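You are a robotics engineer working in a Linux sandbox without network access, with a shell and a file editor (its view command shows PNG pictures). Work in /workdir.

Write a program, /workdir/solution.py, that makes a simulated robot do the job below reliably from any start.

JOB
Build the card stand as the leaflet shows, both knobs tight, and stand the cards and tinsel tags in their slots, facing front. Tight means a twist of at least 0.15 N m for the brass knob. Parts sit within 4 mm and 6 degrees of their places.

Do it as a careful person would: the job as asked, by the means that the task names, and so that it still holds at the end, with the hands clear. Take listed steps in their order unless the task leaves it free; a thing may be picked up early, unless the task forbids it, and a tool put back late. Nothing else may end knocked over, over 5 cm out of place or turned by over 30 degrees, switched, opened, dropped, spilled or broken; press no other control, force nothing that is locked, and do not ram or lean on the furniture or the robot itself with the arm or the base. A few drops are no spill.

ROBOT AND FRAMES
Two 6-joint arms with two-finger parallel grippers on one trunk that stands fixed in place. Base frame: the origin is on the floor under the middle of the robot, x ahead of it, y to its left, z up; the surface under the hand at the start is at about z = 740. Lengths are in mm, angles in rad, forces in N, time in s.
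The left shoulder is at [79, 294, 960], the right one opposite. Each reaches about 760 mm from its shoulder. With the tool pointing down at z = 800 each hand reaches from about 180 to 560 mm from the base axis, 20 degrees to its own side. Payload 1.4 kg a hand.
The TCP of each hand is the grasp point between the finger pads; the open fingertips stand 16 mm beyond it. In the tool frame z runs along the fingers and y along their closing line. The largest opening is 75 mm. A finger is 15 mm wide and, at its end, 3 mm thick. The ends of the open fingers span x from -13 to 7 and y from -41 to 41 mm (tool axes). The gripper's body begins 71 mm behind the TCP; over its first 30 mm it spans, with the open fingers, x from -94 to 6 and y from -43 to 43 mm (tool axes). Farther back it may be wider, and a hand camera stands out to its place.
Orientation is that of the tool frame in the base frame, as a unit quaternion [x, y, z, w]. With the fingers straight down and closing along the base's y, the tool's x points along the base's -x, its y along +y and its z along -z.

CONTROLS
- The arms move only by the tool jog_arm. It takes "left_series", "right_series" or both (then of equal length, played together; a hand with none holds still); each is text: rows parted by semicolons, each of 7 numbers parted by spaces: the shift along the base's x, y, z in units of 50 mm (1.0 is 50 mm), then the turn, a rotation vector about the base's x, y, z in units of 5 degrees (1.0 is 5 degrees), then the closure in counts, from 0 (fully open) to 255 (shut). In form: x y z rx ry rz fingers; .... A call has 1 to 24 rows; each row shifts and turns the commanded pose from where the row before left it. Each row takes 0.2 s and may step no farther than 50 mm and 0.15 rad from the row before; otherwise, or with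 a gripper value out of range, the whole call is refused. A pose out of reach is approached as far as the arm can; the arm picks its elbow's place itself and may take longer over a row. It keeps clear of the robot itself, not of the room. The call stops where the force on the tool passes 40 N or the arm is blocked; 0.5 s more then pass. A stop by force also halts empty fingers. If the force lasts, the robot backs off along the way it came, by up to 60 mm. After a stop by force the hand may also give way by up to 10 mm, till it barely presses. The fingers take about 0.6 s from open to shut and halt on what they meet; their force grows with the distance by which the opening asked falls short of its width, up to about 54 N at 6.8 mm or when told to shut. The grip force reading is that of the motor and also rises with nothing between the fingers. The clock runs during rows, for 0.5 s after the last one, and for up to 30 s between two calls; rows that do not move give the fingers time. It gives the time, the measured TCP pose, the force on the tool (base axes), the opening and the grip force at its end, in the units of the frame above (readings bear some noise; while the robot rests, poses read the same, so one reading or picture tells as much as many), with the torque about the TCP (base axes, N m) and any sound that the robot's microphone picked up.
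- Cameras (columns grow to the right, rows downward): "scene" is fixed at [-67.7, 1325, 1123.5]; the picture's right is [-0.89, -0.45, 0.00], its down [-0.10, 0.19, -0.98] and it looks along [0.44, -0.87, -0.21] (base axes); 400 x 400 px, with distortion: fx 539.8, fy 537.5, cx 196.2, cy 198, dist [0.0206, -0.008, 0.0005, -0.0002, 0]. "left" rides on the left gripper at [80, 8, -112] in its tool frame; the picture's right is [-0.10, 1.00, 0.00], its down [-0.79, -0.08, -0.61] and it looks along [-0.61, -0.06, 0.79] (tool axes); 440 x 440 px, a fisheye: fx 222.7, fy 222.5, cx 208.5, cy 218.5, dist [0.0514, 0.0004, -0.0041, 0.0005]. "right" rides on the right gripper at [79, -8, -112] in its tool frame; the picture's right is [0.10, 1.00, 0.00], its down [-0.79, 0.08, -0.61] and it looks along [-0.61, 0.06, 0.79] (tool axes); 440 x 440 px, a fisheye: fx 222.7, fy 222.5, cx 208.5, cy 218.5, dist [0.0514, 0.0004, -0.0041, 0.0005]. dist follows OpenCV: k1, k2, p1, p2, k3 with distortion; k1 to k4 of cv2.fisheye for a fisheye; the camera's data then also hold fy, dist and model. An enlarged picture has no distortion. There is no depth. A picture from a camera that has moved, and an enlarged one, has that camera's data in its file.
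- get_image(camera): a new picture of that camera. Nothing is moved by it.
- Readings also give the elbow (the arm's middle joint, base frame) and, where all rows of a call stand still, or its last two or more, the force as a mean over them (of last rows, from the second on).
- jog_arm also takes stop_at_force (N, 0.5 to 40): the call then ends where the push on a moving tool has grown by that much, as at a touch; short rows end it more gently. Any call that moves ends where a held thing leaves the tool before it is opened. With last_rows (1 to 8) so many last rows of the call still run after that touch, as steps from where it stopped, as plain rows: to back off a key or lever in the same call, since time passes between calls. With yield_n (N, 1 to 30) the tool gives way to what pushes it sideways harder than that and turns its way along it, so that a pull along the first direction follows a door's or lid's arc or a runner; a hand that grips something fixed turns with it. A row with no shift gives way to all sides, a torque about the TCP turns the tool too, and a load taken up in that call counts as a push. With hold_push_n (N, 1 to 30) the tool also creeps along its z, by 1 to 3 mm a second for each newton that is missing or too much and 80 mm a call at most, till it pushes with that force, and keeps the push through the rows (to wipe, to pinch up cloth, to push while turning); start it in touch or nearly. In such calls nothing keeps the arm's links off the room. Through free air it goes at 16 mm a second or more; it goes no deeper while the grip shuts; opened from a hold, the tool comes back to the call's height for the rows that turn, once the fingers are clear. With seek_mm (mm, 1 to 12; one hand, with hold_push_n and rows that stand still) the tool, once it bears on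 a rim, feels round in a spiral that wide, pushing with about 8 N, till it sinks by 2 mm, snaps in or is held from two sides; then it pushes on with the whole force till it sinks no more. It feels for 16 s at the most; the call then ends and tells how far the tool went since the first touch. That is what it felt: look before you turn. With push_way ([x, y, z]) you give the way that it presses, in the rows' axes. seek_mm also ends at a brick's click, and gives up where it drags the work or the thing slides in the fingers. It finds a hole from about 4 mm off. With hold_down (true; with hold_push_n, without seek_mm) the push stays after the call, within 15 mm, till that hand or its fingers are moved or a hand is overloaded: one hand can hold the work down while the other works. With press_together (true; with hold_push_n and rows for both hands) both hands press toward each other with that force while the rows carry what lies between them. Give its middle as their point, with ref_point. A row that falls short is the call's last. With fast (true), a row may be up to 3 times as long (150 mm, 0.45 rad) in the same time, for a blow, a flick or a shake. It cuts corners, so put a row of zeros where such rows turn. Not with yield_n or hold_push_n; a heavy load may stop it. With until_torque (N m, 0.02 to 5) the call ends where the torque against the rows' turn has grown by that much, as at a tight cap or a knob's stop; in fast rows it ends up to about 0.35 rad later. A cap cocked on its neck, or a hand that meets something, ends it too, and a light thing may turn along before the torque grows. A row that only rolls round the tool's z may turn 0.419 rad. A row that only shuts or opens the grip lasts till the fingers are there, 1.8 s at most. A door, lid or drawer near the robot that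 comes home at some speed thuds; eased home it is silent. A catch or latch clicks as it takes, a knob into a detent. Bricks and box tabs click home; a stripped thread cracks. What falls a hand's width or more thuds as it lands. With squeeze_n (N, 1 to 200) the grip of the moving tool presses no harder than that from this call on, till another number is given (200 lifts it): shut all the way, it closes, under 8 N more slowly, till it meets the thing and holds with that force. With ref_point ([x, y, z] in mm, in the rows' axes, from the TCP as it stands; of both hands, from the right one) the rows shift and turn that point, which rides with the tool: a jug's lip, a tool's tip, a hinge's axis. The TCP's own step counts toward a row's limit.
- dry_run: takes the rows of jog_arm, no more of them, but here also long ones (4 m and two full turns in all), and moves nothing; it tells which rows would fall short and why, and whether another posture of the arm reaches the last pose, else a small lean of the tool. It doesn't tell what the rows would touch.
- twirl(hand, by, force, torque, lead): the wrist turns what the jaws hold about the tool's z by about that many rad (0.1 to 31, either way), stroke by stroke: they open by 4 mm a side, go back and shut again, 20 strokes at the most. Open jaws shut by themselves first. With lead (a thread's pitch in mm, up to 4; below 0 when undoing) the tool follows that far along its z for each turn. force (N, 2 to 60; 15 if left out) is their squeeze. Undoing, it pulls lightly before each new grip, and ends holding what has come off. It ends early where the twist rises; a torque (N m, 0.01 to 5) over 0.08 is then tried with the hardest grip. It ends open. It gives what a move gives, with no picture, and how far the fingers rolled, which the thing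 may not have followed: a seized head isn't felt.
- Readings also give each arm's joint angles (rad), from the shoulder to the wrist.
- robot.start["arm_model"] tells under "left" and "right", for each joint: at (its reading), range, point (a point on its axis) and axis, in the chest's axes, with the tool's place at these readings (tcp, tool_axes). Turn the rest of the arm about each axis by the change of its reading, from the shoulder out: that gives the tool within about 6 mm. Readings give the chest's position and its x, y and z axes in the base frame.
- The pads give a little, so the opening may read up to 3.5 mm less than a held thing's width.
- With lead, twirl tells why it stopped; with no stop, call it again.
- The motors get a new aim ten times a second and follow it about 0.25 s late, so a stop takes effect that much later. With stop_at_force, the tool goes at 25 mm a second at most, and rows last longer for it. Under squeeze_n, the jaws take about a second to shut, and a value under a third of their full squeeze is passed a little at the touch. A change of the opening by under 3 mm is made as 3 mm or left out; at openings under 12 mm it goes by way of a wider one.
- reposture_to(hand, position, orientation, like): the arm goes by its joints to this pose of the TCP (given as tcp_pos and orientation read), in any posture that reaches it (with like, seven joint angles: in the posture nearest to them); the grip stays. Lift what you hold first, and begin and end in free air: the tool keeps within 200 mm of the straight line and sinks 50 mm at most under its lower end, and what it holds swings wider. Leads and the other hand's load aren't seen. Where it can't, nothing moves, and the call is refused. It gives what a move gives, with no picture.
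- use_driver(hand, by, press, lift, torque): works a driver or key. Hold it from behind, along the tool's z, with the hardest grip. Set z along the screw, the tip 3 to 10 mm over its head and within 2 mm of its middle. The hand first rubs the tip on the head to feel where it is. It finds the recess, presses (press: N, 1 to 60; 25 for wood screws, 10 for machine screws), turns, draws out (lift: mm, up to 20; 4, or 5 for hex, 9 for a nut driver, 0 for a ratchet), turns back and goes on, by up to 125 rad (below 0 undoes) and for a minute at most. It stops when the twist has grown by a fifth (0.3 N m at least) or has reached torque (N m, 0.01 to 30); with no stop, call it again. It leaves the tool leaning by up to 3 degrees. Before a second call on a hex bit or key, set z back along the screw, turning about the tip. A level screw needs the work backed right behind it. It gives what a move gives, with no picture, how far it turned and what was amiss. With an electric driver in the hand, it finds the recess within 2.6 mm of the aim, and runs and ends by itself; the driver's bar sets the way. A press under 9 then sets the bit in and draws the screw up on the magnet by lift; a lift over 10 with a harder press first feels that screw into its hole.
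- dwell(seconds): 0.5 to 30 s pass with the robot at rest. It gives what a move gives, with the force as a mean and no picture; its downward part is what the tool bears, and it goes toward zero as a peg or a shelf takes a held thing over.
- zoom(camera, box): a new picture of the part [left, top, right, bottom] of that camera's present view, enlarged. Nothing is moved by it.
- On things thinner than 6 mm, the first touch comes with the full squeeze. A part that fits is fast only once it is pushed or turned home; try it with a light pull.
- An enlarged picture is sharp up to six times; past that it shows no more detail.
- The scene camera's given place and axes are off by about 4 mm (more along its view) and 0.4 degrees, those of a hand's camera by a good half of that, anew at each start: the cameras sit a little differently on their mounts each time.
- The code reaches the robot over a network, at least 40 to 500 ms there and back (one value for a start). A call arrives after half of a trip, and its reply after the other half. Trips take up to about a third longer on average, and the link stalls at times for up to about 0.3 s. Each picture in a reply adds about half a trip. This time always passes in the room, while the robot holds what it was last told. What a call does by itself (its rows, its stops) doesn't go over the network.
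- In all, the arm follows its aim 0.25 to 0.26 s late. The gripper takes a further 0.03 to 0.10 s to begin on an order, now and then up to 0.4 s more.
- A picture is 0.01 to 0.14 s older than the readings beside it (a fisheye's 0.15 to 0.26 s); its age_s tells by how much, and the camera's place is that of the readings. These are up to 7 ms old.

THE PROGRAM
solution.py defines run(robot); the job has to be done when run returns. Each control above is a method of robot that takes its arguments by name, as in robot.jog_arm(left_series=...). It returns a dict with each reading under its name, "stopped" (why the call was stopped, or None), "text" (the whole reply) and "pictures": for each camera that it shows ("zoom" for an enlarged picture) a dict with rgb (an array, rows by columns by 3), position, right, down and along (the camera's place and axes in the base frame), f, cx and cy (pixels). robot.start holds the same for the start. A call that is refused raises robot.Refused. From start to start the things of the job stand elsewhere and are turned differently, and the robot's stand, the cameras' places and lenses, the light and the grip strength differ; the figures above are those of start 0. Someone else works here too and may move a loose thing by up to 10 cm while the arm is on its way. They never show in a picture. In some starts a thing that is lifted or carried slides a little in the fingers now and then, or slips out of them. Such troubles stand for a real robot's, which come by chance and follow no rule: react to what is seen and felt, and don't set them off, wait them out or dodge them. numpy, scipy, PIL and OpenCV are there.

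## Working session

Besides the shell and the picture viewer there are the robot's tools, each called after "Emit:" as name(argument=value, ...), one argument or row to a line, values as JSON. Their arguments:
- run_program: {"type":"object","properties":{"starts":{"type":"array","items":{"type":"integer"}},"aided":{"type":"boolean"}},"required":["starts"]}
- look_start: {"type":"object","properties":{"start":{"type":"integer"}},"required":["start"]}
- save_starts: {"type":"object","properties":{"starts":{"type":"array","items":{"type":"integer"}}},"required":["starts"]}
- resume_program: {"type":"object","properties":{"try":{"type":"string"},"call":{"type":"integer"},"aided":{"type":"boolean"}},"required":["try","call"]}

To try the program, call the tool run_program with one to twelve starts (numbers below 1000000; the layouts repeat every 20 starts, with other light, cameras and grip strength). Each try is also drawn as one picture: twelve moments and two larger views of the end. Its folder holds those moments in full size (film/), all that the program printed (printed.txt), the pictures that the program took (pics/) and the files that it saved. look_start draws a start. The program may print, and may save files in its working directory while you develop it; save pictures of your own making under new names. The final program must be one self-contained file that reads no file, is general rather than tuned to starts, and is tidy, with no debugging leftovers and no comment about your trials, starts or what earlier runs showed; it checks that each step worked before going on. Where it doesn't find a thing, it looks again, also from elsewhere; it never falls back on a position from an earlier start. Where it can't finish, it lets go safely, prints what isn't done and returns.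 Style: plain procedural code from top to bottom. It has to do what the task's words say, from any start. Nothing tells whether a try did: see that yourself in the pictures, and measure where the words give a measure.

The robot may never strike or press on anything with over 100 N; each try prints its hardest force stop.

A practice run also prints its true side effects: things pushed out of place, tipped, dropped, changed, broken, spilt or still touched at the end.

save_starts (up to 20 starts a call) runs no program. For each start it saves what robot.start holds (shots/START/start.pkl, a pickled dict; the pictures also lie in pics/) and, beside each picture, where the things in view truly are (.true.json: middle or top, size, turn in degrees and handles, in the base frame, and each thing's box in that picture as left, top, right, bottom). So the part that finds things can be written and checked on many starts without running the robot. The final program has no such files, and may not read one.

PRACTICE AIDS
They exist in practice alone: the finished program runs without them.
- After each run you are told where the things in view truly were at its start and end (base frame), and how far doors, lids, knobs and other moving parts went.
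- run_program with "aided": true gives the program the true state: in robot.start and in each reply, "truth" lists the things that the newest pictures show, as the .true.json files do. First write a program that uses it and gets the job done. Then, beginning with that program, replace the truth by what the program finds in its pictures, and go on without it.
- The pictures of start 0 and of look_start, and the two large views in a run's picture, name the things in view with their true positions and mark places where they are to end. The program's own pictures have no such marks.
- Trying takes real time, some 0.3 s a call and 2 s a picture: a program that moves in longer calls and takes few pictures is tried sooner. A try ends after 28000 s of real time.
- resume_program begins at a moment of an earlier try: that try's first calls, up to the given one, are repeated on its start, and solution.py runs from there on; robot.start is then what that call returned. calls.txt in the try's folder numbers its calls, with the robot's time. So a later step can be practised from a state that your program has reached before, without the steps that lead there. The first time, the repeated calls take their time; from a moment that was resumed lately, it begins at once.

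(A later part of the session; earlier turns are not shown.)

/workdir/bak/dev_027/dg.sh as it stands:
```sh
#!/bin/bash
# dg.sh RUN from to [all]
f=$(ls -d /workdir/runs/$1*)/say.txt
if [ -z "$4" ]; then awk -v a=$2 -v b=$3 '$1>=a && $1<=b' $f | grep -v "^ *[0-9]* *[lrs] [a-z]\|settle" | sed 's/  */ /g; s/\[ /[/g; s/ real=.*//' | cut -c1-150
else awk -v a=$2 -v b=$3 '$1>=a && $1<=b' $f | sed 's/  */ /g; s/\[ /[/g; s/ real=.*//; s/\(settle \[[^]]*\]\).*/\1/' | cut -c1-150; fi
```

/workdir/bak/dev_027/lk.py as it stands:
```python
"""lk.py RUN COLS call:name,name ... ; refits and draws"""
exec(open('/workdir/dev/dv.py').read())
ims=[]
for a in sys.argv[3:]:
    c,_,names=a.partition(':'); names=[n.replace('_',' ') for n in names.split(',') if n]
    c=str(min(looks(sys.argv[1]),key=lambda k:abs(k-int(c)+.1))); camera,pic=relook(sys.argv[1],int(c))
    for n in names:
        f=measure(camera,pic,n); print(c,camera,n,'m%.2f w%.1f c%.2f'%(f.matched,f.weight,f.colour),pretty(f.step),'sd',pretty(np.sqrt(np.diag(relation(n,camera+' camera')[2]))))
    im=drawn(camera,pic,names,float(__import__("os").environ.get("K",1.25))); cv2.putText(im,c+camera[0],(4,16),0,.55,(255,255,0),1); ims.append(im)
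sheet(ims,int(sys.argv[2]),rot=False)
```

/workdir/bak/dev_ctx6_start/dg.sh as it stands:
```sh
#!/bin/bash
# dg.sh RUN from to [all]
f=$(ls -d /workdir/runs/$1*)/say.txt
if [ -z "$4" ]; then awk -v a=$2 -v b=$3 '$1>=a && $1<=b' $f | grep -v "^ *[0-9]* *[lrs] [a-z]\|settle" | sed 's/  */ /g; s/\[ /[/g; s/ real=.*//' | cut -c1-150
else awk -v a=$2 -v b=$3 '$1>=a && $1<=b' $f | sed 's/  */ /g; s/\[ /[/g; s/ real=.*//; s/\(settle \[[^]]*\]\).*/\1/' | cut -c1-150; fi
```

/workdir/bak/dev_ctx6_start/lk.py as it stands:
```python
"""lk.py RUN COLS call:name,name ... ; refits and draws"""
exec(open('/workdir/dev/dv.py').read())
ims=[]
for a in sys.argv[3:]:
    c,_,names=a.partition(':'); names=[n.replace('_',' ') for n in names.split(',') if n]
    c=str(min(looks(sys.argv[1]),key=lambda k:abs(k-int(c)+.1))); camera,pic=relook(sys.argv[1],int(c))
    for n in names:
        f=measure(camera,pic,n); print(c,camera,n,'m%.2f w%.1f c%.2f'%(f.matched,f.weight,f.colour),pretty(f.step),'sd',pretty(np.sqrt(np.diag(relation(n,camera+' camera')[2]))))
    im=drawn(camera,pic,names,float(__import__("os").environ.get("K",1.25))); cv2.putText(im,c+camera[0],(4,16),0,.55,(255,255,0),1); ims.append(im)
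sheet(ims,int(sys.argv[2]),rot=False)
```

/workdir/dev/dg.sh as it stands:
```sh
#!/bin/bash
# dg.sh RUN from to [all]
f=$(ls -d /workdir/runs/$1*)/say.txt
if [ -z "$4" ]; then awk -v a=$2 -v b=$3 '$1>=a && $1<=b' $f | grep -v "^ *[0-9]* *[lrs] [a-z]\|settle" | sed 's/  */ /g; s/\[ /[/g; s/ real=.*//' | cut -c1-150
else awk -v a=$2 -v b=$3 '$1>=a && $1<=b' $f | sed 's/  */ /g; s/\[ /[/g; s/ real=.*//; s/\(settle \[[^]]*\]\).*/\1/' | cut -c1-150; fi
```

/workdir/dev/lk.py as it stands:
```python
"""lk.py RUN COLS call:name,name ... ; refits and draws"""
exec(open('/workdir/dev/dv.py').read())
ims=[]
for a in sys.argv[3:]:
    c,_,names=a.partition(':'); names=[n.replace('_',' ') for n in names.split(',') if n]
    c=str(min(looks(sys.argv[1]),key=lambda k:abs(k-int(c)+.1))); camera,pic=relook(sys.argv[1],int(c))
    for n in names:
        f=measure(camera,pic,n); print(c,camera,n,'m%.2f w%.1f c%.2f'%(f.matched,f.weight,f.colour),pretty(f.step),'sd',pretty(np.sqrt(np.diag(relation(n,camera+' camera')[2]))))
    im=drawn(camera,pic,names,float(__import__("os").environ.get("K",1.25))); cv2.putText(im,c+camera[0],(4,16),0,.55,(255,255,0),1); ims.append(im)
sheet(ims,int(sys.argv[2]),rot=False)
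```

```bash
cd /workdir/dev && cat p7_grips.py; ./dg.sh 027_start5 718 738 | cut -c1-120
```

```text
# ---------------------------------------------------------------- choosing grips

HANDOVER_COST, PICK_SLACKS = 7.0, (20, 14, 10)


def pad_places(kind):
    """Where the middle of the pads may lie on a part, (y, z), and what speaks against it."""
    half, top = MODELS[kind]["high"][1:]
    if kind == "post":
        return [(y, z, 0.9 * y + abs(z - 110) / 40) for y in (0, 3, 5, 7, 9) for z in (80, 110, 150)]
    if kind == "knob":
        return [(0, 14.5, 0)]
    if kind == "side":
        return [(-8, 56, 0), (-40, 94, 1), (-46, 60, 1.5), (-46, 25, 2), (40, 18, 2), (0, 18, 2)]
    if kind in BEAMS:
        return [(y, top - 12, abs(y) / 25) for y in range(-90, 91, 30)]
    if "tag" in kind:
        places = [(0, 87, 0), (0, 91, 1.5), (13, 86, 0.3), (14, 90, 1.8), (27, 78, 1.2), (27, 14, 2)]
    else:
        places = [(y, top - down, y / 35 + cost) for y in (0, half / 2, half - 14) for down, cost in ((14, 0), (8, 1.5))]
        places += [(half - 14, top * part, 2) for part in (0.7, 0.45, 0.15)]
    return places + [(-y, z, cost) for y, z, cost in places if y]


def twins(kind):
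    """The turns that leave a part as it is."""
    return [turn_z(a) for a in range(0, 360, 180 if kind in BEAMS else {"post": 90, "knob": 20}.get(kind, 360))]


def make_grip(kind, pose, width, cost=0.0, number=-1):
    """A grip: the tool's pose in the part, the width held, a cost, and how far back the fingers stand clear."""
    back = 36.0
    while gap(blocks_of([(hand_model(0), pose @ shift(0, 0, -back))]), MODELS[kind]["blocks"]) < 16:
        back += 6
    return SimpleNamespace(pose=pose, width=width, cost=cost, number=number, back=shift(0, 0, -back))


@lru_cache(maxsize=None)
def grips_of(kind):
    """The grips by a part's faces."""
    model, grips = MODELS[kind], []
    for y, z, cost in pad_places(kind):
        faces = [(shift(0, y, z), 2 * model["high"][0])]
        if kind in BEAMS:
            faces.append((shift(0, y, model["high"][2] / 2) @ turn_y(90), model["high"][2]))
        for (middle, width), angle, flip in product(faces, range(-180, 180, 15), (90, -90)):
            pose = middle @ turn_x(angle) @ turn_z(flip) @ turn_y(180) @ inv(PAD)
            hand = blocks_of([(hand_model(round(width + 4)), pose)])
            if gap(hand[:4], model["blocks"]) > 12 and gap(hand[4:], model["blocks"]) > 1:
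                grips.append(make_grip(kind, pose, width, cost, len(grips)))
    return grips


def options(kind, pose, rise, grips, hands=HANDS, swings=(), askew=0, leeway=0):
    """The ways in which an arm can reach a part at a pose, lift it, back off from it and swing it about its axis;
    cheapest first. A hand that stands askew about that axis rolls the part as it shuts."""
    found = []
    for grip, twin, hand in product(grips, twins(kind), hands):
        tool = pose @ turn_z(askew) @ twin @ grip.pose
        if tool[2, 2] > 0.2:
            continue
        poses = [tool, tool @ grip.back, shift(0, 0, rise) @ tool] + [pose @ turn_z(a) @ twin @ grip.pose for a in swings]
        margin, least = 1.0, 0.06 - 0.015 * leeway
        for T in poses:
            margin = min(margin, joints_for(hand, T)[1]) if margin > least else margin
        if margin > least:
            cost = grip.cost + 14 * max(0, 0.25 - margin) + 1.5 * (1 + tool[2, 2]) + abs(askew) / 4
            cost += now.whim * now.rng.random()
            found.append(SimpleNamespace(cost=cost, hand=hand, grip=grip, twin=twin, tool=tool, poses=poses, askew=askew,
                                         leeway=leeway, full=None))
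    return sorted(found, key=lambda option: option.cost)


def full_cost(option, room, slacks):
    """An option's cost with its nearness to other things, with the jaws wider than the part by the best of some slacks."""
    if option.full is None:
        option.full = np.inf
        for slack in slacks:
            least, opening = 10.0, option.grip.width + slack
            for T in option.poses + [option.tool @ shift(0, 0, -20)]:
                if least > 1 - option.leeway:
                    least = min(least, clearance(option.hand, joints_for(option.hand, T)[0], opening, room))
            cost = option.cost + 0.06 * ((10 - least) ** 2 + (10 - slack / 2) ** 2)
            if least > 1 - option.leeway and cost < option.full:
                option.full, option.opening = cost, opening
            if least > 8:
                break
    return option.full


def cheapest(choices, room, slacks, count):
    found = []
    for option in choices:
        if len(found) >= count:
            break
        if full_cost(option, room, slacks) < np.inf:
            found.append(option)
    return sorted(found, key=lambda option: option.full)


def present_grip(hand):
    """The grip in which a hand holds its part."""
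    thing = now.things[now.arms[hand].held]
    return make_grip(thing.kind, inv(thing.pose), now.arms[hand].width)


# ---------------------------------------------------------------- passing a part from hand to hand

def crowding(held, grip):
    """What speaks against taking a part in one grip from a hand that holds it in another."""
    holder = blocks_of([(hand_model(round(held.width + 16)), held.pose)])
    apart = min(gap(holder, blocks_of([(hand_model(round(grip.width + 20)), grip.pose @ back)])) for back in (np.eye(4), grip.back))
    return 0.25 * max(0, 20 - apart) if apart > (6 if held.number < 0 else 10) else np.inf


def meeting_place(hand, held, grip, kind):
    """Joint angles at which this hand can pass a part from one grip to the other hand's, or None."""
    taker, room, load = other(hand), fixtures(), (MODELS[kind], inv(held.pose))
    between = inv(held.pose) @ grip.pose
    starts = joints_now(hand), joints_now(taker)

    def rate(T):
        (own, own_margin), (q, margin) = joints_for(hand, T), joints_for(taker, T @ between)
        margin = min(margin, own_margin)
        if margin > 0.12:
            margin = min(margin, joints_for(taker, T @ between @ grip.back)[1], joints_for(hand, T @ held.back)[1])
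        way = np.linalg.norm((own - starts[0]) * LEVERS) + np.linalg.norm((q - starts[1]) * LEVERS)
        return way / 800 + 10 * max(0, 0.45 - margin) + np.linalg.norm(T[:3, 3] - (380, -40, 1020)) / 200, margin, T, own, q

    found = [rate(T) for T in now.meetings[hand]]
    for _ in range(300):
        toward, pitch = -SIDE[hand] * now.rng.uniform(-20, 110), now.rng.uniform(0, 110)
        found.append(rate(tool_pose(now.rng.uniform((280, -250, 900), (500, 150, 1150)), toward + now.rng.uniform(-120, 120), pitch, toward)))
    for size in (1.0, 0.5):
        found.sort(key=lambda f: f[0])
        if found[0][1] < -0.3 * size:
            return None
        found += [rate(f[2] @ step_pose(now.rng.normal(size=6) * np.repeat((50, 0.3), 3) * size)) for f in found[:25] * 6]
    searches = 0
    for _, _, T, own, q in sorted((f for f in found if f[1] > 0.12), key=lambda f: f[0])[:80]:
        mine, its = arm_links(hand, own, held.width), arm_links(taker, q, grip.width + 20)
        behind, away = joints_for(taker, T @ between @ grip.back)[0], joints_for(hand, T @ held.back)[0]
        if (min(gap(blocks_of(mine[1:]), blocks_of(its)), gap(blocks_of(mine), blocks_of(its[1:]))) > 15
                and clearance(hand, own, held.width, room, None, load) > 25 and clearance(taker, q, 50, room) > 25
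                and clearance(taker, behind, 50, room) > 20):
            part, searches = [(load[0], T @ load[1])], searches + 1
            if all(find_path(arm, park_joints(arm), (16,), start, blocks_of(links + part)) is not None
                   for arm, start, links in ((taker, behind, mine), (hand, away, its))):
                now.meetings[hand] = now.meetings[hand][-20:] + [T]
                return own
            if searches == 3:
                break
    return None


def plan_passing(kind, starts, places, best):
    """The cheapest way from one of these holds to one of these places by one or two handovers, if it costs less
    than best: (cost, the hold to start from, the other hand's grip, where they meet)."""
    def turned(grip):
        return [SimpleNamespace(**dict(vars(grip), pose=twin @ grip.pose)) for twin in twins(kind)]

    ways = [(start.full + place.full + HANDOVER_COST, start, place.grip, None)
            for start, place in product(starts, places) if start.hand != place.hand]
    ways += [(start.full + place.full + 2 * HANDOVER_COST + middle.cost + now.rng.random(), start, middle, place.grip)
             for start, place in product(starts[:6], places[:8]) if start.hand == place.hand for middle in grips_of(kind)]
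    tried = 0
    for cost, start, first, last in sorted(ways, key=lambda way: way[0]):
        if cost >= best[0] - 0.5 or tried > (60 if best[0] == np.inf else 12):
            break
        for grip, after in product(turned(first), turned(last) if last else [None]):
            total = cost + crowding(start.grip, grip)
            if after and total < best[0]:
                total += crowding(grip, after)
            if total < best[0] - 0.5:
                tried += 1
                meeting = meeting_place(start.hand, start.grip, grip, kind)
                if meeting is not None and (not after or meeting_place(other(start.hand), grip, after, kind) is not None):
                    best = total, start, grip, meeting
    return best


def choose_pick(name, places):
    """The best way to pick a part up, with a view to placing it in one of these ways."""
    kind, room, best = now.things[name].kind, fixtures([name]), (np.inf, None)
    for askews in [(0,), (-12, 12, -22, 22)][:1 + (kind == "post")]:
        picks = sorted((pick for a in askews for pick in options(kind, pose_of(name), 35, grips_of(kind), askew=a)), key=lambda p: p.cost)
        by_grip = {}
        for place in places:
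            by_grip.setdefault((place.hand, place.grip.number), []).append(place)
        pairs = [(pick, place) for pick in picks for place in by_grip.get((pick.hand, pick.grip.number), [])]
        for pick, place in sorted(pairs, key=lambda pair: pair[0].cost + pair[1].cost):
            if pick.cost + place.cost >= best[0]:
                break
            if full_cost(place, room, [12]) < np.inf:
                best = min(best, (full_cost(pick, room, PICK_SLACKS) + place.full, pick), key=lambda b: b[0])
        if picks and places and kind != "knob" and best[0] > picks[0].cost + places[0].cost + HANDOVER_COST:
            best = plan_passing(kind, cheapest(picks, room, PICK_SLACKS, 120), cheapest(places, room, [12], 40), best)
        if best[0] < np.inf:
            return best[1]
    raise Trouble("no grip on the " + name)


def choose_handover(hand, step, places):
    """How the hand can place the part that it holds, or else the other hand's grip on it and where they meet."""
    kind, room, held = now.things[step.name].kind, fixtures(), present_grip(hand)
    here = cheapest(places_for(step, [held], [hand], leeway=3), room, [12], 20)
    best = (here[0].full - 4 if here else np.inf, None, None, None)
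    if kind != "knob":
        best = plan_passing(kind, [SimpleNamespace(hand=hand, grip=held, full=0.0)], cheapest(places, room, [12], 40), best)
    if best[0] == np.inf:
        raise Trouble("no way to place the " + step.name)
    return (None, *best[2:]) if best[1] else (here[0], None, None)


# ---------------------------------------------------------------- the places in the stand

SIDE_FOOT, POST_FOOT, SLOT_DEPTH = 8.0, 26.0, 12.0


def make_step(name, supports, depth):
    """A part, the poses of its seat on what carries it, and how deep it goes in."""
    return SimpleNamespace(name=name, supports=supports, depth=depth, aside=np.eye(4))


def leaflet_steps():
    steps = [make_step("side %d" % k, [("base", shift(-18.3, y, SIDE_FOOT) @ turn_z(90))], 22 - SIDE_FOOT)
             for k, y in enumerate((118, -118))]
    for name, y, top in (("red rail", 40, 40), ("green rail", 0, 78), ("blue rail", -40, 116)):
        steps.append(make_step(name, [("side %d" % k, shift(0, y, top - 14) @ turn_z(-90)) for k in range(2)], 14))
    steps += [make_step("post %d" % k, [("base", shift(65, y, POST_FOOT))], 56 - POST_FOOT) for k, y in enumerate((148, -148))]
    steps.append(make_step("bar", [("post %d" % k, shift(0, 0, 170)) for k in range(2)], 28))
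    steps += [make_step("knob %d" % k, [("post %d" % k, shift(0, 0, 190))], 8) for k in range(2)]
    steps.append(make_step("winter card", [("bar", shift(0, 0, 20 - SLOT_DEPTH))], SLOT_DEPTH))
    tags = {kind: [name for name, thing in now.things.items() if thing.kind == kind] for kind in ("green tag", "white tag")}
    rows = [("blue rail", ["navy card", "yellow card"], (75, -75), 2), ("green rail", tags["green tag"], (79, 0, -79), 1),
            ("red rail", tags["white tag"], (118.5, 39.5, -39.5, -118.5), 0)]
    for rail, names, places, lean in rows:
        # Leaning forward within the slot's play keeps the hand off the cards behind.
        steps += [make_step(name, [(rail, shift(0, y, 26 - SLOT_DEPTH) @ turn_y(-lean))], SLOT_DEPTH) for name, y in zip(names, places)]
    return steps


def seat_of(step):
    """Where a part belongs. A beam lies along the line between its two supports."""
    poses = [pose_of(name) @ T for name, T in step.supports]
    if len(poses) == 1:
        return poses[0]
    along = unit((poses[0] - poses[1])[:3, 3] * (1, 1, 0))
    return frame(np.array([np.cross(along, (0, 0, 1)), along, (0, 0, 1)]).T, (poses[0] + poses[1])[:3, 3] / 2)


def places_for(step, grips, hands=HANDS, leeway=0):
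    kind = now.things[step.name].kind
    return options(kind, seat_of(step), step.depth + 23, grips, hands, (-35, -70) if kind == "knob" else (), leeway=leeway)


def relabel(name, turn):
    """Turns a part's axes by a turn that leaves the part as it is."""
    thing, slope = now.things[name], adjoint(inv(turn))
    thing.pose = thing.pose @ turn
    now.cov[thing.at] = slope @ now.cov[thing.at]
    now.cov[:, thing.at] = now.cov[:, thing.at] @ slope.T


def off_seat(step):
    return pose_step(inv(seat_of(step)) @ pose_of(step.name))
 718 seated? navy card [0.1 -0.0 -0.6 | -0.2 0.3 0.1] [-0.3 -0.9]
 718 == do_step yellow card t=1890
 720 TROUBLE yellow card the yellow card is not where it was
 720 refind yellow card
 724 == do_step yellow card t=1902
 724 refind yellow card
 731 TROUBLE yellow card no grip on the yellow card
 731 refind yellow card
 733 == do_step yellow card t=1926
 733 refind yellow card
 735 TROUBLE yellow card no grip on the yellow card
 735 refind yellow card
 737 == do_step yellow card t=1936
 737 refind yellow card
 738 TROUBLE yellow card no grip on the yellow card
 738 == do_step tag 0 t=1936
```

```bash
cd /workdir/dev && cat p6_look.py; ./dg.sh 027_start5 718 726 all | cut -c1-130
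```

```text
# ---------------------------------------------------------------- looking

def zoom_box(lens, points, border=12):
    """The square of a camera's view that just holds these points, if it is worth enlarging."""
    size = lens["image"].shape[0]
    uv = np.clip(project(lens, points), 0, size)
    side = int(max(np.ptp(uv, axis=0).max() + 2 * border, 80))
    left, top = (int(v) for v in np.clip((uv.min(0) + uv.max(0) - side) / 2, 0, size - side))
    return [left, top, left + side, top + side] if side < 245 else None


def take_picture(camera, points=None, border=12):
    """A picture from a camera, enlarged so that it just shows these points of the room."""
    part = points is not None and zoom_box(now.lenses[camera], apply(inv(pose_of(camera + " camera")), points), border)
    if part:
        return prepare(now.robot.zoom(camera=camera, box=part)["pictures"]["zoom"], now.gains[camera])
    return prepare(now.robot.get_image(camera=camera)["pictures"][camera], now.gains[camera])


def balance(camera, pic):
    """Sets the camera's gains by the colour of the table. Gives the picture anew."""
    eye = pose_of(camera + " camera")
    points = apply(inv(eye), now.rng.uniform((200, -500, TABLE_Z), (700, 600, TABLE_Z), (1500, 3)))
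    uv = project(pic, points)
    bare = in_picture(pic, uv) & (cast(view_from(eye)[1], unit(points), eye[2, :3])[0] > np.linalg.norm(points, axis=1) - 1)
    now.gains[camera] = now.gains[camera] * WOOD / np.median(sample(pic, uv[None])[0][bare], axis=0)
    return prepare(pic, now.gains[camera])


def corners_of(*names):
    return np.vstack([blocks_of([placed(name)])[:, 6:, :3].reshape(-1, 3) for name in names])


def view_from(camera_pose):
    """The names of the things, the scene in a camera's axes, and where up is."""
    names, scene = world_scene()
    return names, [(model, inv(camera_pose) @ T) for model, T in scene], camera_pose[2, :3]


def fit_thing(camera, pic, name, whole=False, extra=0.0):
    """Fits a thing (whole: with all that rides on it) to a picture, without taking the result in."""
    names, scene, up = view_from(pose_of(camera + " camera"))
    group = [names.index(n) for n in (riders(name) if whole else [name])]
    _, slope, cov = relation(name, camera + " camera")
    step, information, matched, weight = fit_model([pic], scene, group, up, cov + extra)
    index = group[0]
    scene[index] = scene[index][0], scene[index][1] @ step_pose(step)
    expected, seen = seen_colours(pic, scene, index, up)
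    colour = colour_match(seen, expected).mean() if len(seen) > 8 else 0.5
    return SimpleNamespace(name=name, slope=slope, cov=cov + extra, step=step, information=information, matched=matched,
                           weight=weight, colour=colour, whole=len(group) > 1, merit=weight * (matched - 0.5) * colour,
                           good=matched > 0.45 and weight > 2 and colour > 0.2)


def tempered(information, name, whole=False):
    """What is left of a fit's information when the errors of the models are allowed for.
    Pictures tell little of how a slim thing is turned about its own axis."""
    floor = spread(1.0, 0.4) if whole else spread(0.15, (0.08, 0.08, 30 if now.things[name].kind in ("post", "knob") else 0.08))
    return np.linalg.solve(2 * np.eye(6) + information @ floor, information)


def take_in(fit):
    prior, raw = fit.cov + spread(0.02, 0.01), fit.information + spread(1e-4, 1e-2)
    correct(fit.slope, fit.step + np.linalg.solve(raw, np.linalg.solve(prior, fit.step)), tempered(raw, fit.name, fit.whole))


def best_guess(camera, pic, name, guesses, beat=0.0):
    """Fits a thing from each of these (parent, pose, covariance), and keeps the best fit if it is good enough."""
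    thing = now.things[name]
    best = beat, None, thing.parent, thing.pose, now.cov.copy()
    room = fixtures(riders(name), now.furniture[:1])
    for guess in guesses:
        put(name, *guess)
        fit = fit_thing(camera, pic, name, whole=True)
        inside = gap(blocks_of([(MODELS[thing.kind], pose_of(name) @ step_pose(fit.step))]), room) < -9
        if fit.good and fit.merit > best[0] and not inside:
            best = fit.merit, fit, thing.parent, thing.pose, now.cov.copy()
    _, fit, thing.parent, thing.pose, now.cov = best
    if fit:
        now.cov[thing.at, thing.at] *= 3
        take_in(fit)
    return fit


def measure(camera, pic, name, whole=False):
    """Corrects what is known of a thing from a picture, allowing for more play if it fits badly. Gives the fit."""
    thing, fit = now.things[name], fit_thing(camera, pic, name, whole)
    if fit.matched < 0.66 and fit.weight > 5:
        for scale in (2, 12) if thing.parent in HANDS else (2,):
            extra = scale * play_of(name)
            moved = fit_thing(camera, pic, name, whole, extra)
            if moved.good and moved.matched > max(fit.matched + 0.12, 0.72 * fit.good):
                loosen(name, extra)
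                fit = moved
                break
    if fit.weight > 6 and (thing.kind in BEAMS and holder_of(name) != "base" or thing.kind == "post" and thing.parent in HANDS):
        # Long edges fit wherever along them the model lies.
        slides = [(0, y, 0) for y in range(15, 91, 15)] if thing.kind in BEAMS else [(0, 0, z) for z in (4, 8, 13, 20)]
        doubt = spread((1, 8, 3), 1.5) if thing.kind in BEAMS else spread((1.5, 1.5, 2.5), 1.5)
        along = [(thing.parent, thing.pose @ shift(*np.multiply(way, s)), doubt) for way in slides for s in (-1, 1)]
        slid = best_guess(camera, pic, name, along, max(fit.merit, 0) + 0.6 + 0.04 * fit.weight)
        if slid:
            say("   slid", name)
            return slid
    if fit.good:
        take_in(fit)
    return fit


def ends_of(name):
    """The two points of a part's foot that have to meet its seat."""
    kind = now.things[name].kind
    half = min(MODELS[kind]["high"][1], 148 if kind == "bar" else 118)
    return np.array([(0, -half, 0), (0, half, 0)])


def doubt_about(names, information=0.0):
    """How unsure (mm) the ends of the first thing are against the others, or else in the room, given this further
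    information on the steps of the things and of a camera."""
    poses, slopes = zip(*map(locate, names))
    cov = block_diag(np.vstack(slopes) @ now.cov @ np.vstack(slopes).T, spread(3, 0.5))
    cov = np.linalg.solve(np.eye(len(cov)) + np.dot(cov, information), cov)
    variances = []
    for end in ends_of(names[0]):
        point, slope = poses[0] @ shift(*end), np.zeros((3, len(cov)))
        slope[:, :6] = adjoint(shift(*-end))[:3]
        if len(names) > 1:
            k = 1 + np.argmin([np.linalg.norm((T - point)[:2, 3]) for T in poses[1:]])
            slope[:, 6 * k:6 * k + 6] = -adjoint(inv(point) @ poses[k])[:3]
        variances.append(np.diag(slope @ cov @ slope.T) @ (1, 0.7, 0.3))
    return np.sqrt(np.mean(variances))


def choose_view(hand, names, points, stay=True):
    """Joint angles at which the hand's camera, showing these points, tells most about the first thing's place among the others."""
    room, rival, start = fixtures(), arm_blocks(other(hand)), joints_now(hand)
    middle, mount, lens = points.mean(0), now.things[hand + " camera"].pose, now.lenses[hand]
    size, opening = np.linalg.norm(points - middle, axis=1).max(), now.arms[hand].opening
    candidates = [(0.0, start)] if stay and clearance(hand, start, opening, room, rival) > 20 else []
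    for _ in range(2000):
        azimuth, elevation = now.rng.uniform(-115, 115), now.rng.uniform(5, 70)
        pose = shift(*middle) @ turn_z(azimuth) @ turn_y(elevation) @ shift(-now.rng.uniform(190, 270) - 0.4 * size, 0, 0)
        pose = pose @ turn_y(90) @ turn_z(90) @ turn_x(-now.rng.uniform(12, 28)) @ turn_y(now.rng.uniform(-15, 15))
        q, margin = joints_for(hand, pose @ inv(mount))
        if margin > 0.1 and clearance(hand, q, opening, room, rival) > 30:
            candidates.append((0.4 + np.linalg.norm((q - start) * LEVERS) / 1500, q))
            if len(candidates) == 24:
                break
    all_names, scene = world_scene()
    own = len(all_names) + 2 + 4 * HANDS.index(hand)
    best = np.inf, start
    for cost, q in candidates:
        scene[own:own + 4] = arm_links(hand, q, opening)
        camera = scene[own][1] @ mount
        view, seen = [(model, inv(camera) @ T) for model, T in scene], apply(inv(camera), points)
        part = np.array(zoom_box(lens, seen) or (0, 0, 440, 440))
        zoom, information = max(1, 330 / (part[2] - part[0])), np.zeros((6 * len(names) + 6,) * 2)
        for k, index in enumerate(map(all_names.index, names)):
            found = edge_points(lens, view, [index], camera[2, :3])
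            if found:
                shown = np.all((found["uv"] > part[:2]) & (found["uv"] < part[2:]), axis=1)
                J = found["J"][shown] * zoom * np.sqrt(found["share"][shown, None])
                slope = np.hstack([np.eye(6, 6 * len(names), 6 * k), -adjoint(inv(view[index][1]))])
                information += slope.T @ tempered(J.T @ J, names[k]) @ slope
        cost += 30 * np.mean(~in_picture(lens, project(lens, seen), 10)) + 7 * np.log(doubt_about(names, information) + 0.2)
        best = min(best, (cost, q), key=lambda b: b[0])
    return best[1]


def go_and_view(hand, names, points, stay=True):
    """Takes the hand's camera to a good view, without disturbing the other arm."""
    for _ in range(3):
        view = choose_view(hand, names, points, stay)
        if np.abs(view - joints_now(hand)).max() < 0.01:
            return
        path = find_path(hand, view, (28, 16))
        if path is not None:
            return follow(hand, path[1:])


# ---------------------------------------------------------------- finding things

def ways_to_lie(kind):
    """The poses in which a thing may rest over the table's origin."""
    if kind in HOLDERS:
        return [np.eye(4)]
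    rests = []
    for turn in (0, 90, -90, 180) if kind in BEAMS else (0, 90) if kind == "knob" else (90, -90):
        corners = apply(turn_y(turn), MODELS[kind]["blocks"][:, 6:, :3].reshape(-1, 3))
        middle = (corners.min(0) + corners.max(0)) / 2
        rests.append(shift(-middle[0], -middle[1], -corners[:, 2].min()) @ turn_y(turn))
    return rests


def search(camera, pic, name, middle, reach, headings=np.arange(0, 360, 3), raised=0.0):
    """Looks for a thing anywhere within reach of a point; raised is how far over the table it may lie."""
    kind, eye = now.things[name].kind, pose_of(camera + " camera")
    group = [(MODELS[now.things[n].kind], inv(pose_of(name)) @ pose_of(n)) for n in riders(name)]
    seen_from = eye[:3, 3] - (*middle, TABLE_Z) if np.ptp(headings) < 90 else np.array([0, 0, 3000.0])
    rests, beam, found = [shift(0, 0, raised / 2) @ rest for rest in ways_to_lie(kind)], kind in BEAMS, []
    for rest in rests[:1] if beam else rests:
        pattern = template([(model, rest @ T) for model, T in group], seen_from)
        for score, T in search_plane(pic, eye, pattern, middle, reach, headings[headings < 180] if beam else headings, 6):
            found += [(score, T, each) for each in (rests if beam else [rest])]
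    found.sort(key=lambda guess: -guess[0])
    doubt = spread((15, 15, 0.3 + raised / 2), (0.05 + raised / 6, 0.05 + raised / 6, 3))
    guesses = [(score, (None, T @ rest, adjoint(inv(rest)) @ doubt @ adjoint(inv(rest)).T)) for score, T, rest in found[:12]]
    first = [guess for score, guess in guesses if score > 0.9 * found[0][0]]
    others = [guess for score, guess in guesses[len(first):] if score > 0.6 * found[0][0]]
    return best_guess(camera, pic, name, [(None, pose_of(name), play_of(name))] + first) or best_guess(camera, pic, name, others)


def holder_of(name):
    """The thing on the table, or the hand, that carries this one; or else itself."""
    parent = None if name in HANDS else now.things[name].parent
    return name if parent is None else holder_of(parent)


def refind(name):
    """Looks for a thing where it was and around there, from several places."""
    holder, middle = holder_of(name), corners_of(name).mean(0)
    for attempt in range(4):
        free = [hand for hand in HANDS if not now.arms[hand].held]
        hand = sorted(free, key=lambda hand: -SIDE[hand] * middle[1])[attempt // 2 % len(free)]
        points = np.vstack([corners_of(name) + (x * 45 * attempt, y * 45 * attempt, 0) for x in (-1, 1) for y in (-1, 1)])
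        loosen(holder, play_of(holder))
        go_and_view(hand, [name], points, attempt == 0)
        pic = take_picture(hand, points, 40)
        if holder != "base":
            measure(hand, pic, "base", whole=True)
        if holder in HOLDERS:
            place = pose_of(holder)
            fit = measure(hand, pic, holder, whole=True)
            if not fit.good or fit.matched < 0.66:
                fit = search(hand, pic, holder, place[:2, 3], 130, heading(place) + np.arange(-30, 31, 3))
            if name != holder:
                fit = measure(hand, pic, name)
            if fit and fit.good and fit.matched > 0.62 - 0.06 * attempt:
                return
            if attempt == 0 or name == holder:
                continue
        if search(hand, pic, name, middle[:2], 130 + 50 * attempt, raised=18):
            return
    raise Trouble("cannot find the " + name)


def lay_out():
    """Enters all things, still out of sight, with the places that they have in their holders."""
    for k, kind in enumerate(["base", "rack", "post tray", "red rail", "green rail", "blue rail", "bar"]):
        add_thing(kind, kind, None, shift(3000 + 500 * k, 0, 0), spread(1, 1))
    in_slot = spread((0.6, 0.7, 0.3), (0.2, 2.0, 0.5))
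    for k in range(2):
        add_thing("side %d" % k, "side", "rack", shift(80 * k, 0, 6), in_slot)
        add_thing("post %d" % k, "post", "post tray", shift(44 * k - 22, 99, 13) @ turn_x(90), spread((1, 0.5, 2), (0.3, 0.5, 1)))
        add_thing("knob %d" % k, "knob", "post tray", shift(44 * k - 22, -136, 8), spread((1, 1, 0.5), (1, 1, 0.1)))
    for k in range(7):
        add_thing("tag %d" % k, "green tag" if k in (0, 3, 5) else "white tag", "rack", shift(43 * k - 17.5, 123, 6) @ turn_y(-1), in_slot)
    for kind, x, y in (("navy card", 175, 0), ("yellow card", 230, 0), ("winter card", 292, 43)):
        add_thing(kind, kind, "rack", shift(x, y, 6), in_slot)


def survey():
    """Finds the base, the holders and the loose beams, from further places as long as one is missing."""
    tilts = np.arange(-30, 31, 3)
    wanted = {"base": ((500, 30), 180, tilts, 0), "rack": ((310, -340), 170, tilts, 0), "post tray": ((300, 80), 190, tilts, 0)}
    wanted.update({name: ((450, 300), 380, np.arange(0, 180, 3), 18) for name in BEAMS})
    views = [("left", (335, 130, 995), -15, 18, ["base"]), ("left", (380, 420, 995), 10, 15, BEAMS),
             ("right", (300, -330, 995), 0, 20, ["rack"]), ("right", (335, -130, 995), 20, 18, ["base", "post tray"]),
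             ("left", (300, 180, 985), -30, 8, wanted), ("right", (400, -200, 985), 10, 25, wanted),
             ("left", (450, 330, 985), 20, 25, wanted), ("right", (260, -300, 975), -10, 8, wanted),
             ("left", (420, 100, 985), -20, 25, wanted), ("left", (300, 480, 975), 30, 10, wanted)]
    found, balanced = [], []
    for k, (hand, place, yaw, pitch, names) in enumerate(views):
        if k > 3 and len(found) == len(wanted):
            break
        travel(hand, joints_for(hand, tool_pose(place, yaw, pitch, yaw))[0])
        pic = take_picture(hand)
        if hand not in balanced:
            pic = balance(hand, pic)
            balanced.append(hand)
        for name in found:
            if name not in BEAMS:
                measure(hand, pic, name, whole=True)
        found += [name for name in names if name not in found and search(hand, pic, name, *wanted[name])]
    if len(found) < len(wanted):
        raise Trouble("cannot find the " + ", ".join(name for name in wanted if name not in found))
    now.furniture += [(LEAFLET, shift(*pose_of("base")[:3, 3])), (TUB, pose_of("rack"))]
 718 r blue rail m0.94 w26.7 c0.91 [0.1 -0.1 0.1 | 0.1 -0.0 0.0] 
 718 r navy card m0.96 w12.7 c0.51 [-0.2 0.2 -0.3 | -0.2 0.4 0.2] 
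 718 seated? navy card [0.1 -0.0 -0.6 | -0.2 0.3 0.1] [-0.3 -0.9]
 718 == do_step yellow card t=1890
 720 r rack m0.81 w108.8 c0.64 [0.9 -0.6 -0.3 | -0.0 -0.1 0.0] 
 720 r yellow card m0.47 w13.2 c0.02 [0.0 -0.1 0.0 | -0.0 0.3 -0.1] BAD
 720 TROUBLE yellow card the yellow card is not where it was
 720 refind yellow card
 722 r base m0.64 w 8.2 c0.50 [-2.1 -0.3 -1.2 | -0.1 0.1 0.1] 
 722 r rack m0.73 w76.4 c0.86 [2.4 0.1 -3.1 | -0.9 -1.2 0.3] 
 722 r yellow card m0.49 w11.2 c0.82 [-0.2 3.6 -0.0 | -0.0 0.4 0.7] 
 724 r base m0.83 w129.1 c0.55 [-2.3 -1.2 -0.1 | -0.0 0.1 0.1] 
 724 r rack m0.77 w97.7 c0.79 [0.2 -0.8 -1.3 | 0.6 0.0 -0.6] 
 724 r yellow card m0.48 w 8.1 c0.79 [0.2 2.7 -0.2 | -0.1 -0.0 0.5] 
 724 == do_step yellow card t=1902
 724 refind yellow card
 726 r base m0.68 w24.3 c0.60 [-1.1 -0.6 -0.6 | -0.1 0.1 0.1] 
```

```bash
cd /workdir/dev && ls ../runs/027_start5/look_07[12]* | tr '\n' ' '; K=0.9 python3 lk.py 027_start5 3 "720:yellow card" "722:yellow card" "724:yellow card"; ./dg.sh 027_start5 726 731 all | grep yellow | cut -c1-130
```

```text
../runs/027_start5/look_0713.pkl ../runs/027_start5/look_0714.pkl ../runs/027_start5/look_0718.pkl ../runs/027_start5/look_0720.pkl ../runs/027_start5/look_0722.pkl ../runs/027_start5/look_0724.pkl ../runs/027_start5/look_0726.pkl ../runs/027_start5/look_0728.pkl 720 right yellow card m0.47 w13.2 c0.02 [  0.3  -0.1  -0.1 |  0.0   0.3  -0.1] sd [  1.1   1.2   0.9 |  0.3   2.0   0.5]
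722 right yellow card m0.63 w10.8 c0.83 [  6.0   5.6 -10.8 | -1.2   2.1   0.8] sd [  2.4   1.0   2.8 |  0.7   1.9   0.7]
724 right yellow card m0.54 w8.3 c0.79 [ -1.8   0.1   1.3 |  0.4  -0.5   0.1] sd [  2.2   1.3   2.9 |  1.1   1.4   0.9]
 731 TROUBLE yellow card no grip on the yellow card
 731 refind yellow card
```

View /workdir/pics/a.png

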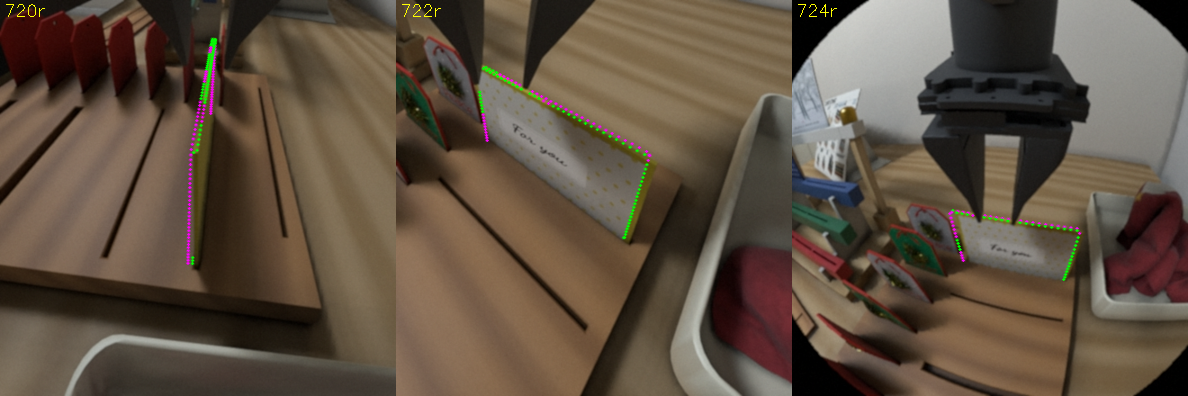

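```bash
cd /workdir/dev && sed -n '/^def seen_colours/,/^def template/p' p2_vision.py | head -40; sed -n '/^def edge_points/,/^def seen_colours/p' p2_vision.py | head -120; grep -n "^def " dv.py; sed -n '/^def relook/,/^def /p' dv.py
```

```text
def seen_colours(pic, scene, index, up, count=400):
    """The expected and the true colours of points on a model, as far as they are in view."""
    model, C = scene[index]
    rays = unit(apply(C, np.random.default_rng(0).uniform(model["low"], model["high"], (count, 3))))
    uv = project(pic, rays)
    _, expected, hit = cast(scene, rays, up)
    keep = in_picture(pic, uv) & (hit == index) & (rays[:, 2] > 0)
    return expected[keep], sample(pic, uv[None])[0][keep]


def colour_match(seen, expected):
    """From 0 to 1: hue counts for much, brightness for little."""
    red, green, blue = np.moveaxis(np.log((seen + 12) / (expected + 12)), -1, 0)
    level = (red + green + blue) / 3
    return np.exp(-((red - level) ** 2 + (green - level) ** 2 + (blue - level) ** 2) / 0.08 - level ** 2 / 0.8)


def template(group, eye):
def edge_points(pic, scene, group, up, spacing=7):
    """Points on the visible edges of the group's models: how each moves across its edge in the picture
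    with a step of the group's first model, the colours on its two sides, and whether these are unsure."""
    C = scene[group[0]][1]
    edges = np.concatenate([apply(inv(C) @ scene[i][1], scene[i][0]["edges"]) for i in group])
    start, span = edges[:, 0], edges[:, 1] - edges[:, 0]
    gap = max(1.5, spacing * max(np.linalg.norm(apply(C, start), axis=1).min(), 120) / pic["f"])
    counts = np.maximum(1, np.round(np.linalg.norm(span, axis=1) / gap)).astype(int)
    edge = np.repeat(np.arange(len(counts)), counts)
    part = (np.arange(len(edge)) - np.repeat(np.cumsum(counts) - counts, counts) + 0.5) / counts[edge]
    local = start[edge] + span[edge] * part[:, None]
    P, way = apply(C, local), unit(span[edge]) @ C[:3, :3].T
    uv = project(pic, P)
    along = project(pic, P + way) - uv
    extent = np.linalg.norm(along, axis=1) * np.linalg.norm(span[edge], axis=1)
    keep = np.flatnonzero(in_picture(pic, uv) & (P[:, 2] > 10) & (extent > 3.5))
    keep = keep[cast(scene, unit(P[keep]), up)[0] > np.linalg.norm(P[keep], axis=1) - 0.4]
    rays, aside = unit(P[keep]), unit(np.cross(P[keep], way[keep]))
    (depth_minus, minus, hit_minus), (depth_plus, plus, hit_plus) = [cast(scene, unit(rays + s * aside / pic["f"]), up) for s in (-0.5, 0.5)]
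    contrast = np.linalg.norm(plus - minus, axis=1) / (np.linalg.norm(plus + minus, axis=1) + 1)
    unsure = (hit_minus != hit_plus) & ((contrast < 0.06) | (np.abs(depth_plus - depth_minus) > 220))
    good = ((contrast > 0.04) | unsure) & (np.isin(hit_minus, group) | np.isin(hit_plus, group))
    keep, aside = keep[good], aside[good]
    if len(keep) < 3:
        return None
    P, uv, along = P[keep], uv[keep], unit(along[keep])
    normal = along[:, ::-1] * (-1, 1)
    slope = np.stack([((project(pic, P + 0.1 * e) - uv) * normal).sum(1) / 0.1 for e in np.eye(3)], 1)
    sign = np.sign((slope * aside).sum(1))[:, None]
    slope = slope * sign @ C[:3, :3]
    return dict(J=np.hstack([slope, np.cross(local[keep], slope)]), uv=uv, along=along, normal=normal * sign,
                extent=extent[keep], plus=plus[good], minus=minus[good], unsure=unsure[good], local=local[keep],
                share=0.5 / np.sqrt(np.bincount(edge[keep])[edge[keep]]))


def edge_samples(pic, scene, group, up, cov):
    """The edge points, each with the strongest edges of the right colours that the picture shows across it."""
    found = edge_points(pic, scene, group, up)
    if not found:
        return None
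    J, uv, along, normal, extent, plus, minus = (found[k] for k in "J uv along normal extent plus minus".split())
    reach = int(np.clip(3 * np.sqrt(np.percentile((J @ cov * J).sum(1), 90)) + 4, 6, 70))
    line = uv[:, None] + normal[:, None] * np.arange(-reach, reach + 1)[:, None]
    width = np.minimum(extent / 4, 2.5)[:, None, None] * along[:, None]
    rgb = sum(sample(pic, line + s * width) for s in (-1, -0.5, 0, 0.5, 1)) / 5
    shading = 0.12 * (plus[:, :, None] * plus[:, None] + minus[:, :, None] * minus[:, None])
    noise = (0.004 * (plus + minus).sum(1) ** 2 / 3 + 20)[:, None, None] * np.eye(3)
    weights = unit(np.linalg.solve(shading + noise, (plus - minus)[..., None])[..., 0])
    change = np.gradient(rgb, axis=1)
    response = np.where(found["unsure"][:, None], np.linalg.norm(change, axis=2), (change * weights[:, None]).sum(2))
    level = gaussian_filter1d(np.linalg.norm(rgb, axis=2), 3, axis=1) + 40
    strength = np.clip((response / level - 0.006) / 0.05, 0, None)
    left, right = np.roll(response, 1, 1), np.roll(response, -1, 1)
    peak = (response > left) & (response >= right) & in_picture(pic, line, 1)
    peak[:, [0, -1]] = False
    strength = np.where(peak, strength / (1 + strength), 0)
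    offset = np.arange(-reach, reach + 1) + (right - left) / np.maximum(2 * (2 * response - left - right), 1e-6) * peak
    best = np.argsort(-strength, axis=1)[:, :8]
    return dict(found, offset=np.take_along_axis(offset, best, 1), strength=np.take_along_axis(strength, best, 1))


def edge_match(found, moved, sigma):
    """How well each sample, moved by so many pixels, lies on an edge, and where that edge is."""
    pull = found["strength"] * np.exp(-0.5 * ((found["offset"] - moved[:, None]) / sigma) ** 2)
    total = pull.sum(1)
    return total, (pull * found["offset"]).sum(1) / (total + 1e-9)


def slide_to_edges(found, d, mean, prior, sigmas):
    """Moves the step d to the nearest good match of the edges; gives it with its information and score."""
    J = found["J"]
    for sigma in sigmas:
        total, goal = edge_match(found, J @ d, sigma)
        weight = total / (total + 0.15) * found["share"] / sigma ** 2
        information = J.T @ (J * weight[:, None])
        d = np.linalg.solve(information + prior, J.T @ (weight * goal) + prior @ mean)
    total = edge_match(found, J @ d, 1.0)[0]
    score = (np.log1p(np.minimum(total, 1) / 0.15) * found["share"]).sum() - 0.5 * (d - mean) @ prior @ (d - mean)
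    return d, information, score


def search_starts(found, mean, cov, count):
    """The best of many steps drawn from the prior."""
    J = found["J"]
    pick = np.unique(np.linspace(0, len(J) - 1, 300).astype(int))
    scale = np.sqrt((J @ cov * J).sum(1).mean())
    sigma = max(1.0, scale / 4)
    grid = np.arange(-80, 81)
    table = found["strength"][pick, :, None] * np.exp(-0.5 * ((found["offset"][pick, :, None] - grid) / sigma) ** 2)
    table = np.log1p(table.max(1) / 0.15) * found["share"][pick, None] * len(J) / len(pick)
    draws = np.random.default_rng(0).standard_normal((6000 if scale > 3 else 600, 6))
    steps = mean + 1.2 * draws @ np.linalg.cholesky(cov).T
    cells = np.clip(np.round(steps @ J[pick].T).astype(int) + 80, 0, 160)
    score = table[np.arange(len(pick)), cells].sum(1) - 0.3 * (draws ** 2).sum(1)
    return [np.zeros(6)] + list(steps[np.argsort(-score)[:count]]), sigma


def fit_model(pics, scene, group, up, cov):
    """Fits a rigid group of the scene to pictures from one place. Gives the step from its expected pose,
    what the pictures tell of that step, the share of edge points that lie on an edge, and their weight."""
    expected = scene[group[0]][1]
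    cov = cov + spread(0.02, 0.01)
    C, prior, window = expected, np.linalg.inv(cov), cov
    for stage in range(4):
        moved = [(model, C @ inv(expected) @ T if i in group else T) for i, (model, T) in enumerate(scene)]
        parts = [p for p in (edge_samples(pic, moved, group, up, window) for pic in pics) if p]
        if not parts:
            return np.zeros(6), np.zeros((6, 6)), 0.0, 0
        found = {key: np.concatenate([p[key] for p in parts]) for key in parts[0]}
        mean = pose_step(inv(C) @ expected)
        starts, sigma = search_starts(found, mean, cov, 10) if stage == 0 else ([np.zeros(6)], 2.0 if stage == 1 else 1.0)
        sigmas = list(np.geomspace(sigma, 1.0, 6)) + [0.8, 0.7, 0.7]
        d, information, _ = max((slide_to_edges(found, s, mean, prior, sigmas) for s in starts), key=lambda r: r[2])
        C = C @ step_pose(d)
        window = cov * 0.05
        if stage and np.abs(found["J"] @ d).mean() < 0.4:
            break
    total = edge_match(found, found["J"] @ d, 0.8)[0]
    matched = ((total > 0.08) * found["share"]).sum() / found["share"].sum()
    return pose_step(inv(expected) @ C), information, matched, found["share"].sum()
5:def load(run,f='log.pkl'): return pickle.load(open(sorted(glob.glob(f'/workdir/runs/{run}*/{f}'))[0],'rb'))
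6:def overlay(pic,scene,groups,up,k=2):
15:def sheet(ims,cols,path='/workdir/pics/a.png',rot=True):
20:def ray(pic,C,u,v,rot=True):
28:def onplane(r,ax,val): o,d=r; return (o+d*(val-o[ax])/d[ax]).round(1)
29:def truth(s):
41:def fmt(T): return '(%.1f %.1f %.1f | %.1f)'%(*T[:3,3],heading(T))
43:def say(*a): print(*a)
44:def pretty(step): return "[%5.1f %5.1f %5.1f |%5.1f %5.1f %5.1f]" % tuple(step / [1, 1, 1, DEG, DEG, DEG])
45:def rdir(run): return sorted(glob.glob(f'/workdir/runs/{run}*'))[0]
46:def thaw(run,call): vars(now).update(pickle.load(open(rdir(run)+'/state_%04d.pkl'%call,'rb')))
47:def relook(run,call):
51:def looks(run): return sorted(int(f[-8:-4]) for f in glob.glob(rdir(run)+'/look_*.pkl'))
52:def drawn(camera,pic,names,k=1.5):
56:def who(hand,q,opening,load=None):
def relook(run,call):
    camera,pic,st,tr=pickle.loads(zlib.decompress(open(rdir(run)+'/look_%04d.pkl'%call,'rb').read()))
    vars(now).update(pickle.loads(st)); now.truth=tr
    return camera,prepare(pic,now.gains[camera])
def looks(run): return sorted(int(f[-8:-4]) for f in glob.glob(rdir(run)+'/look_*.pkl'))
```

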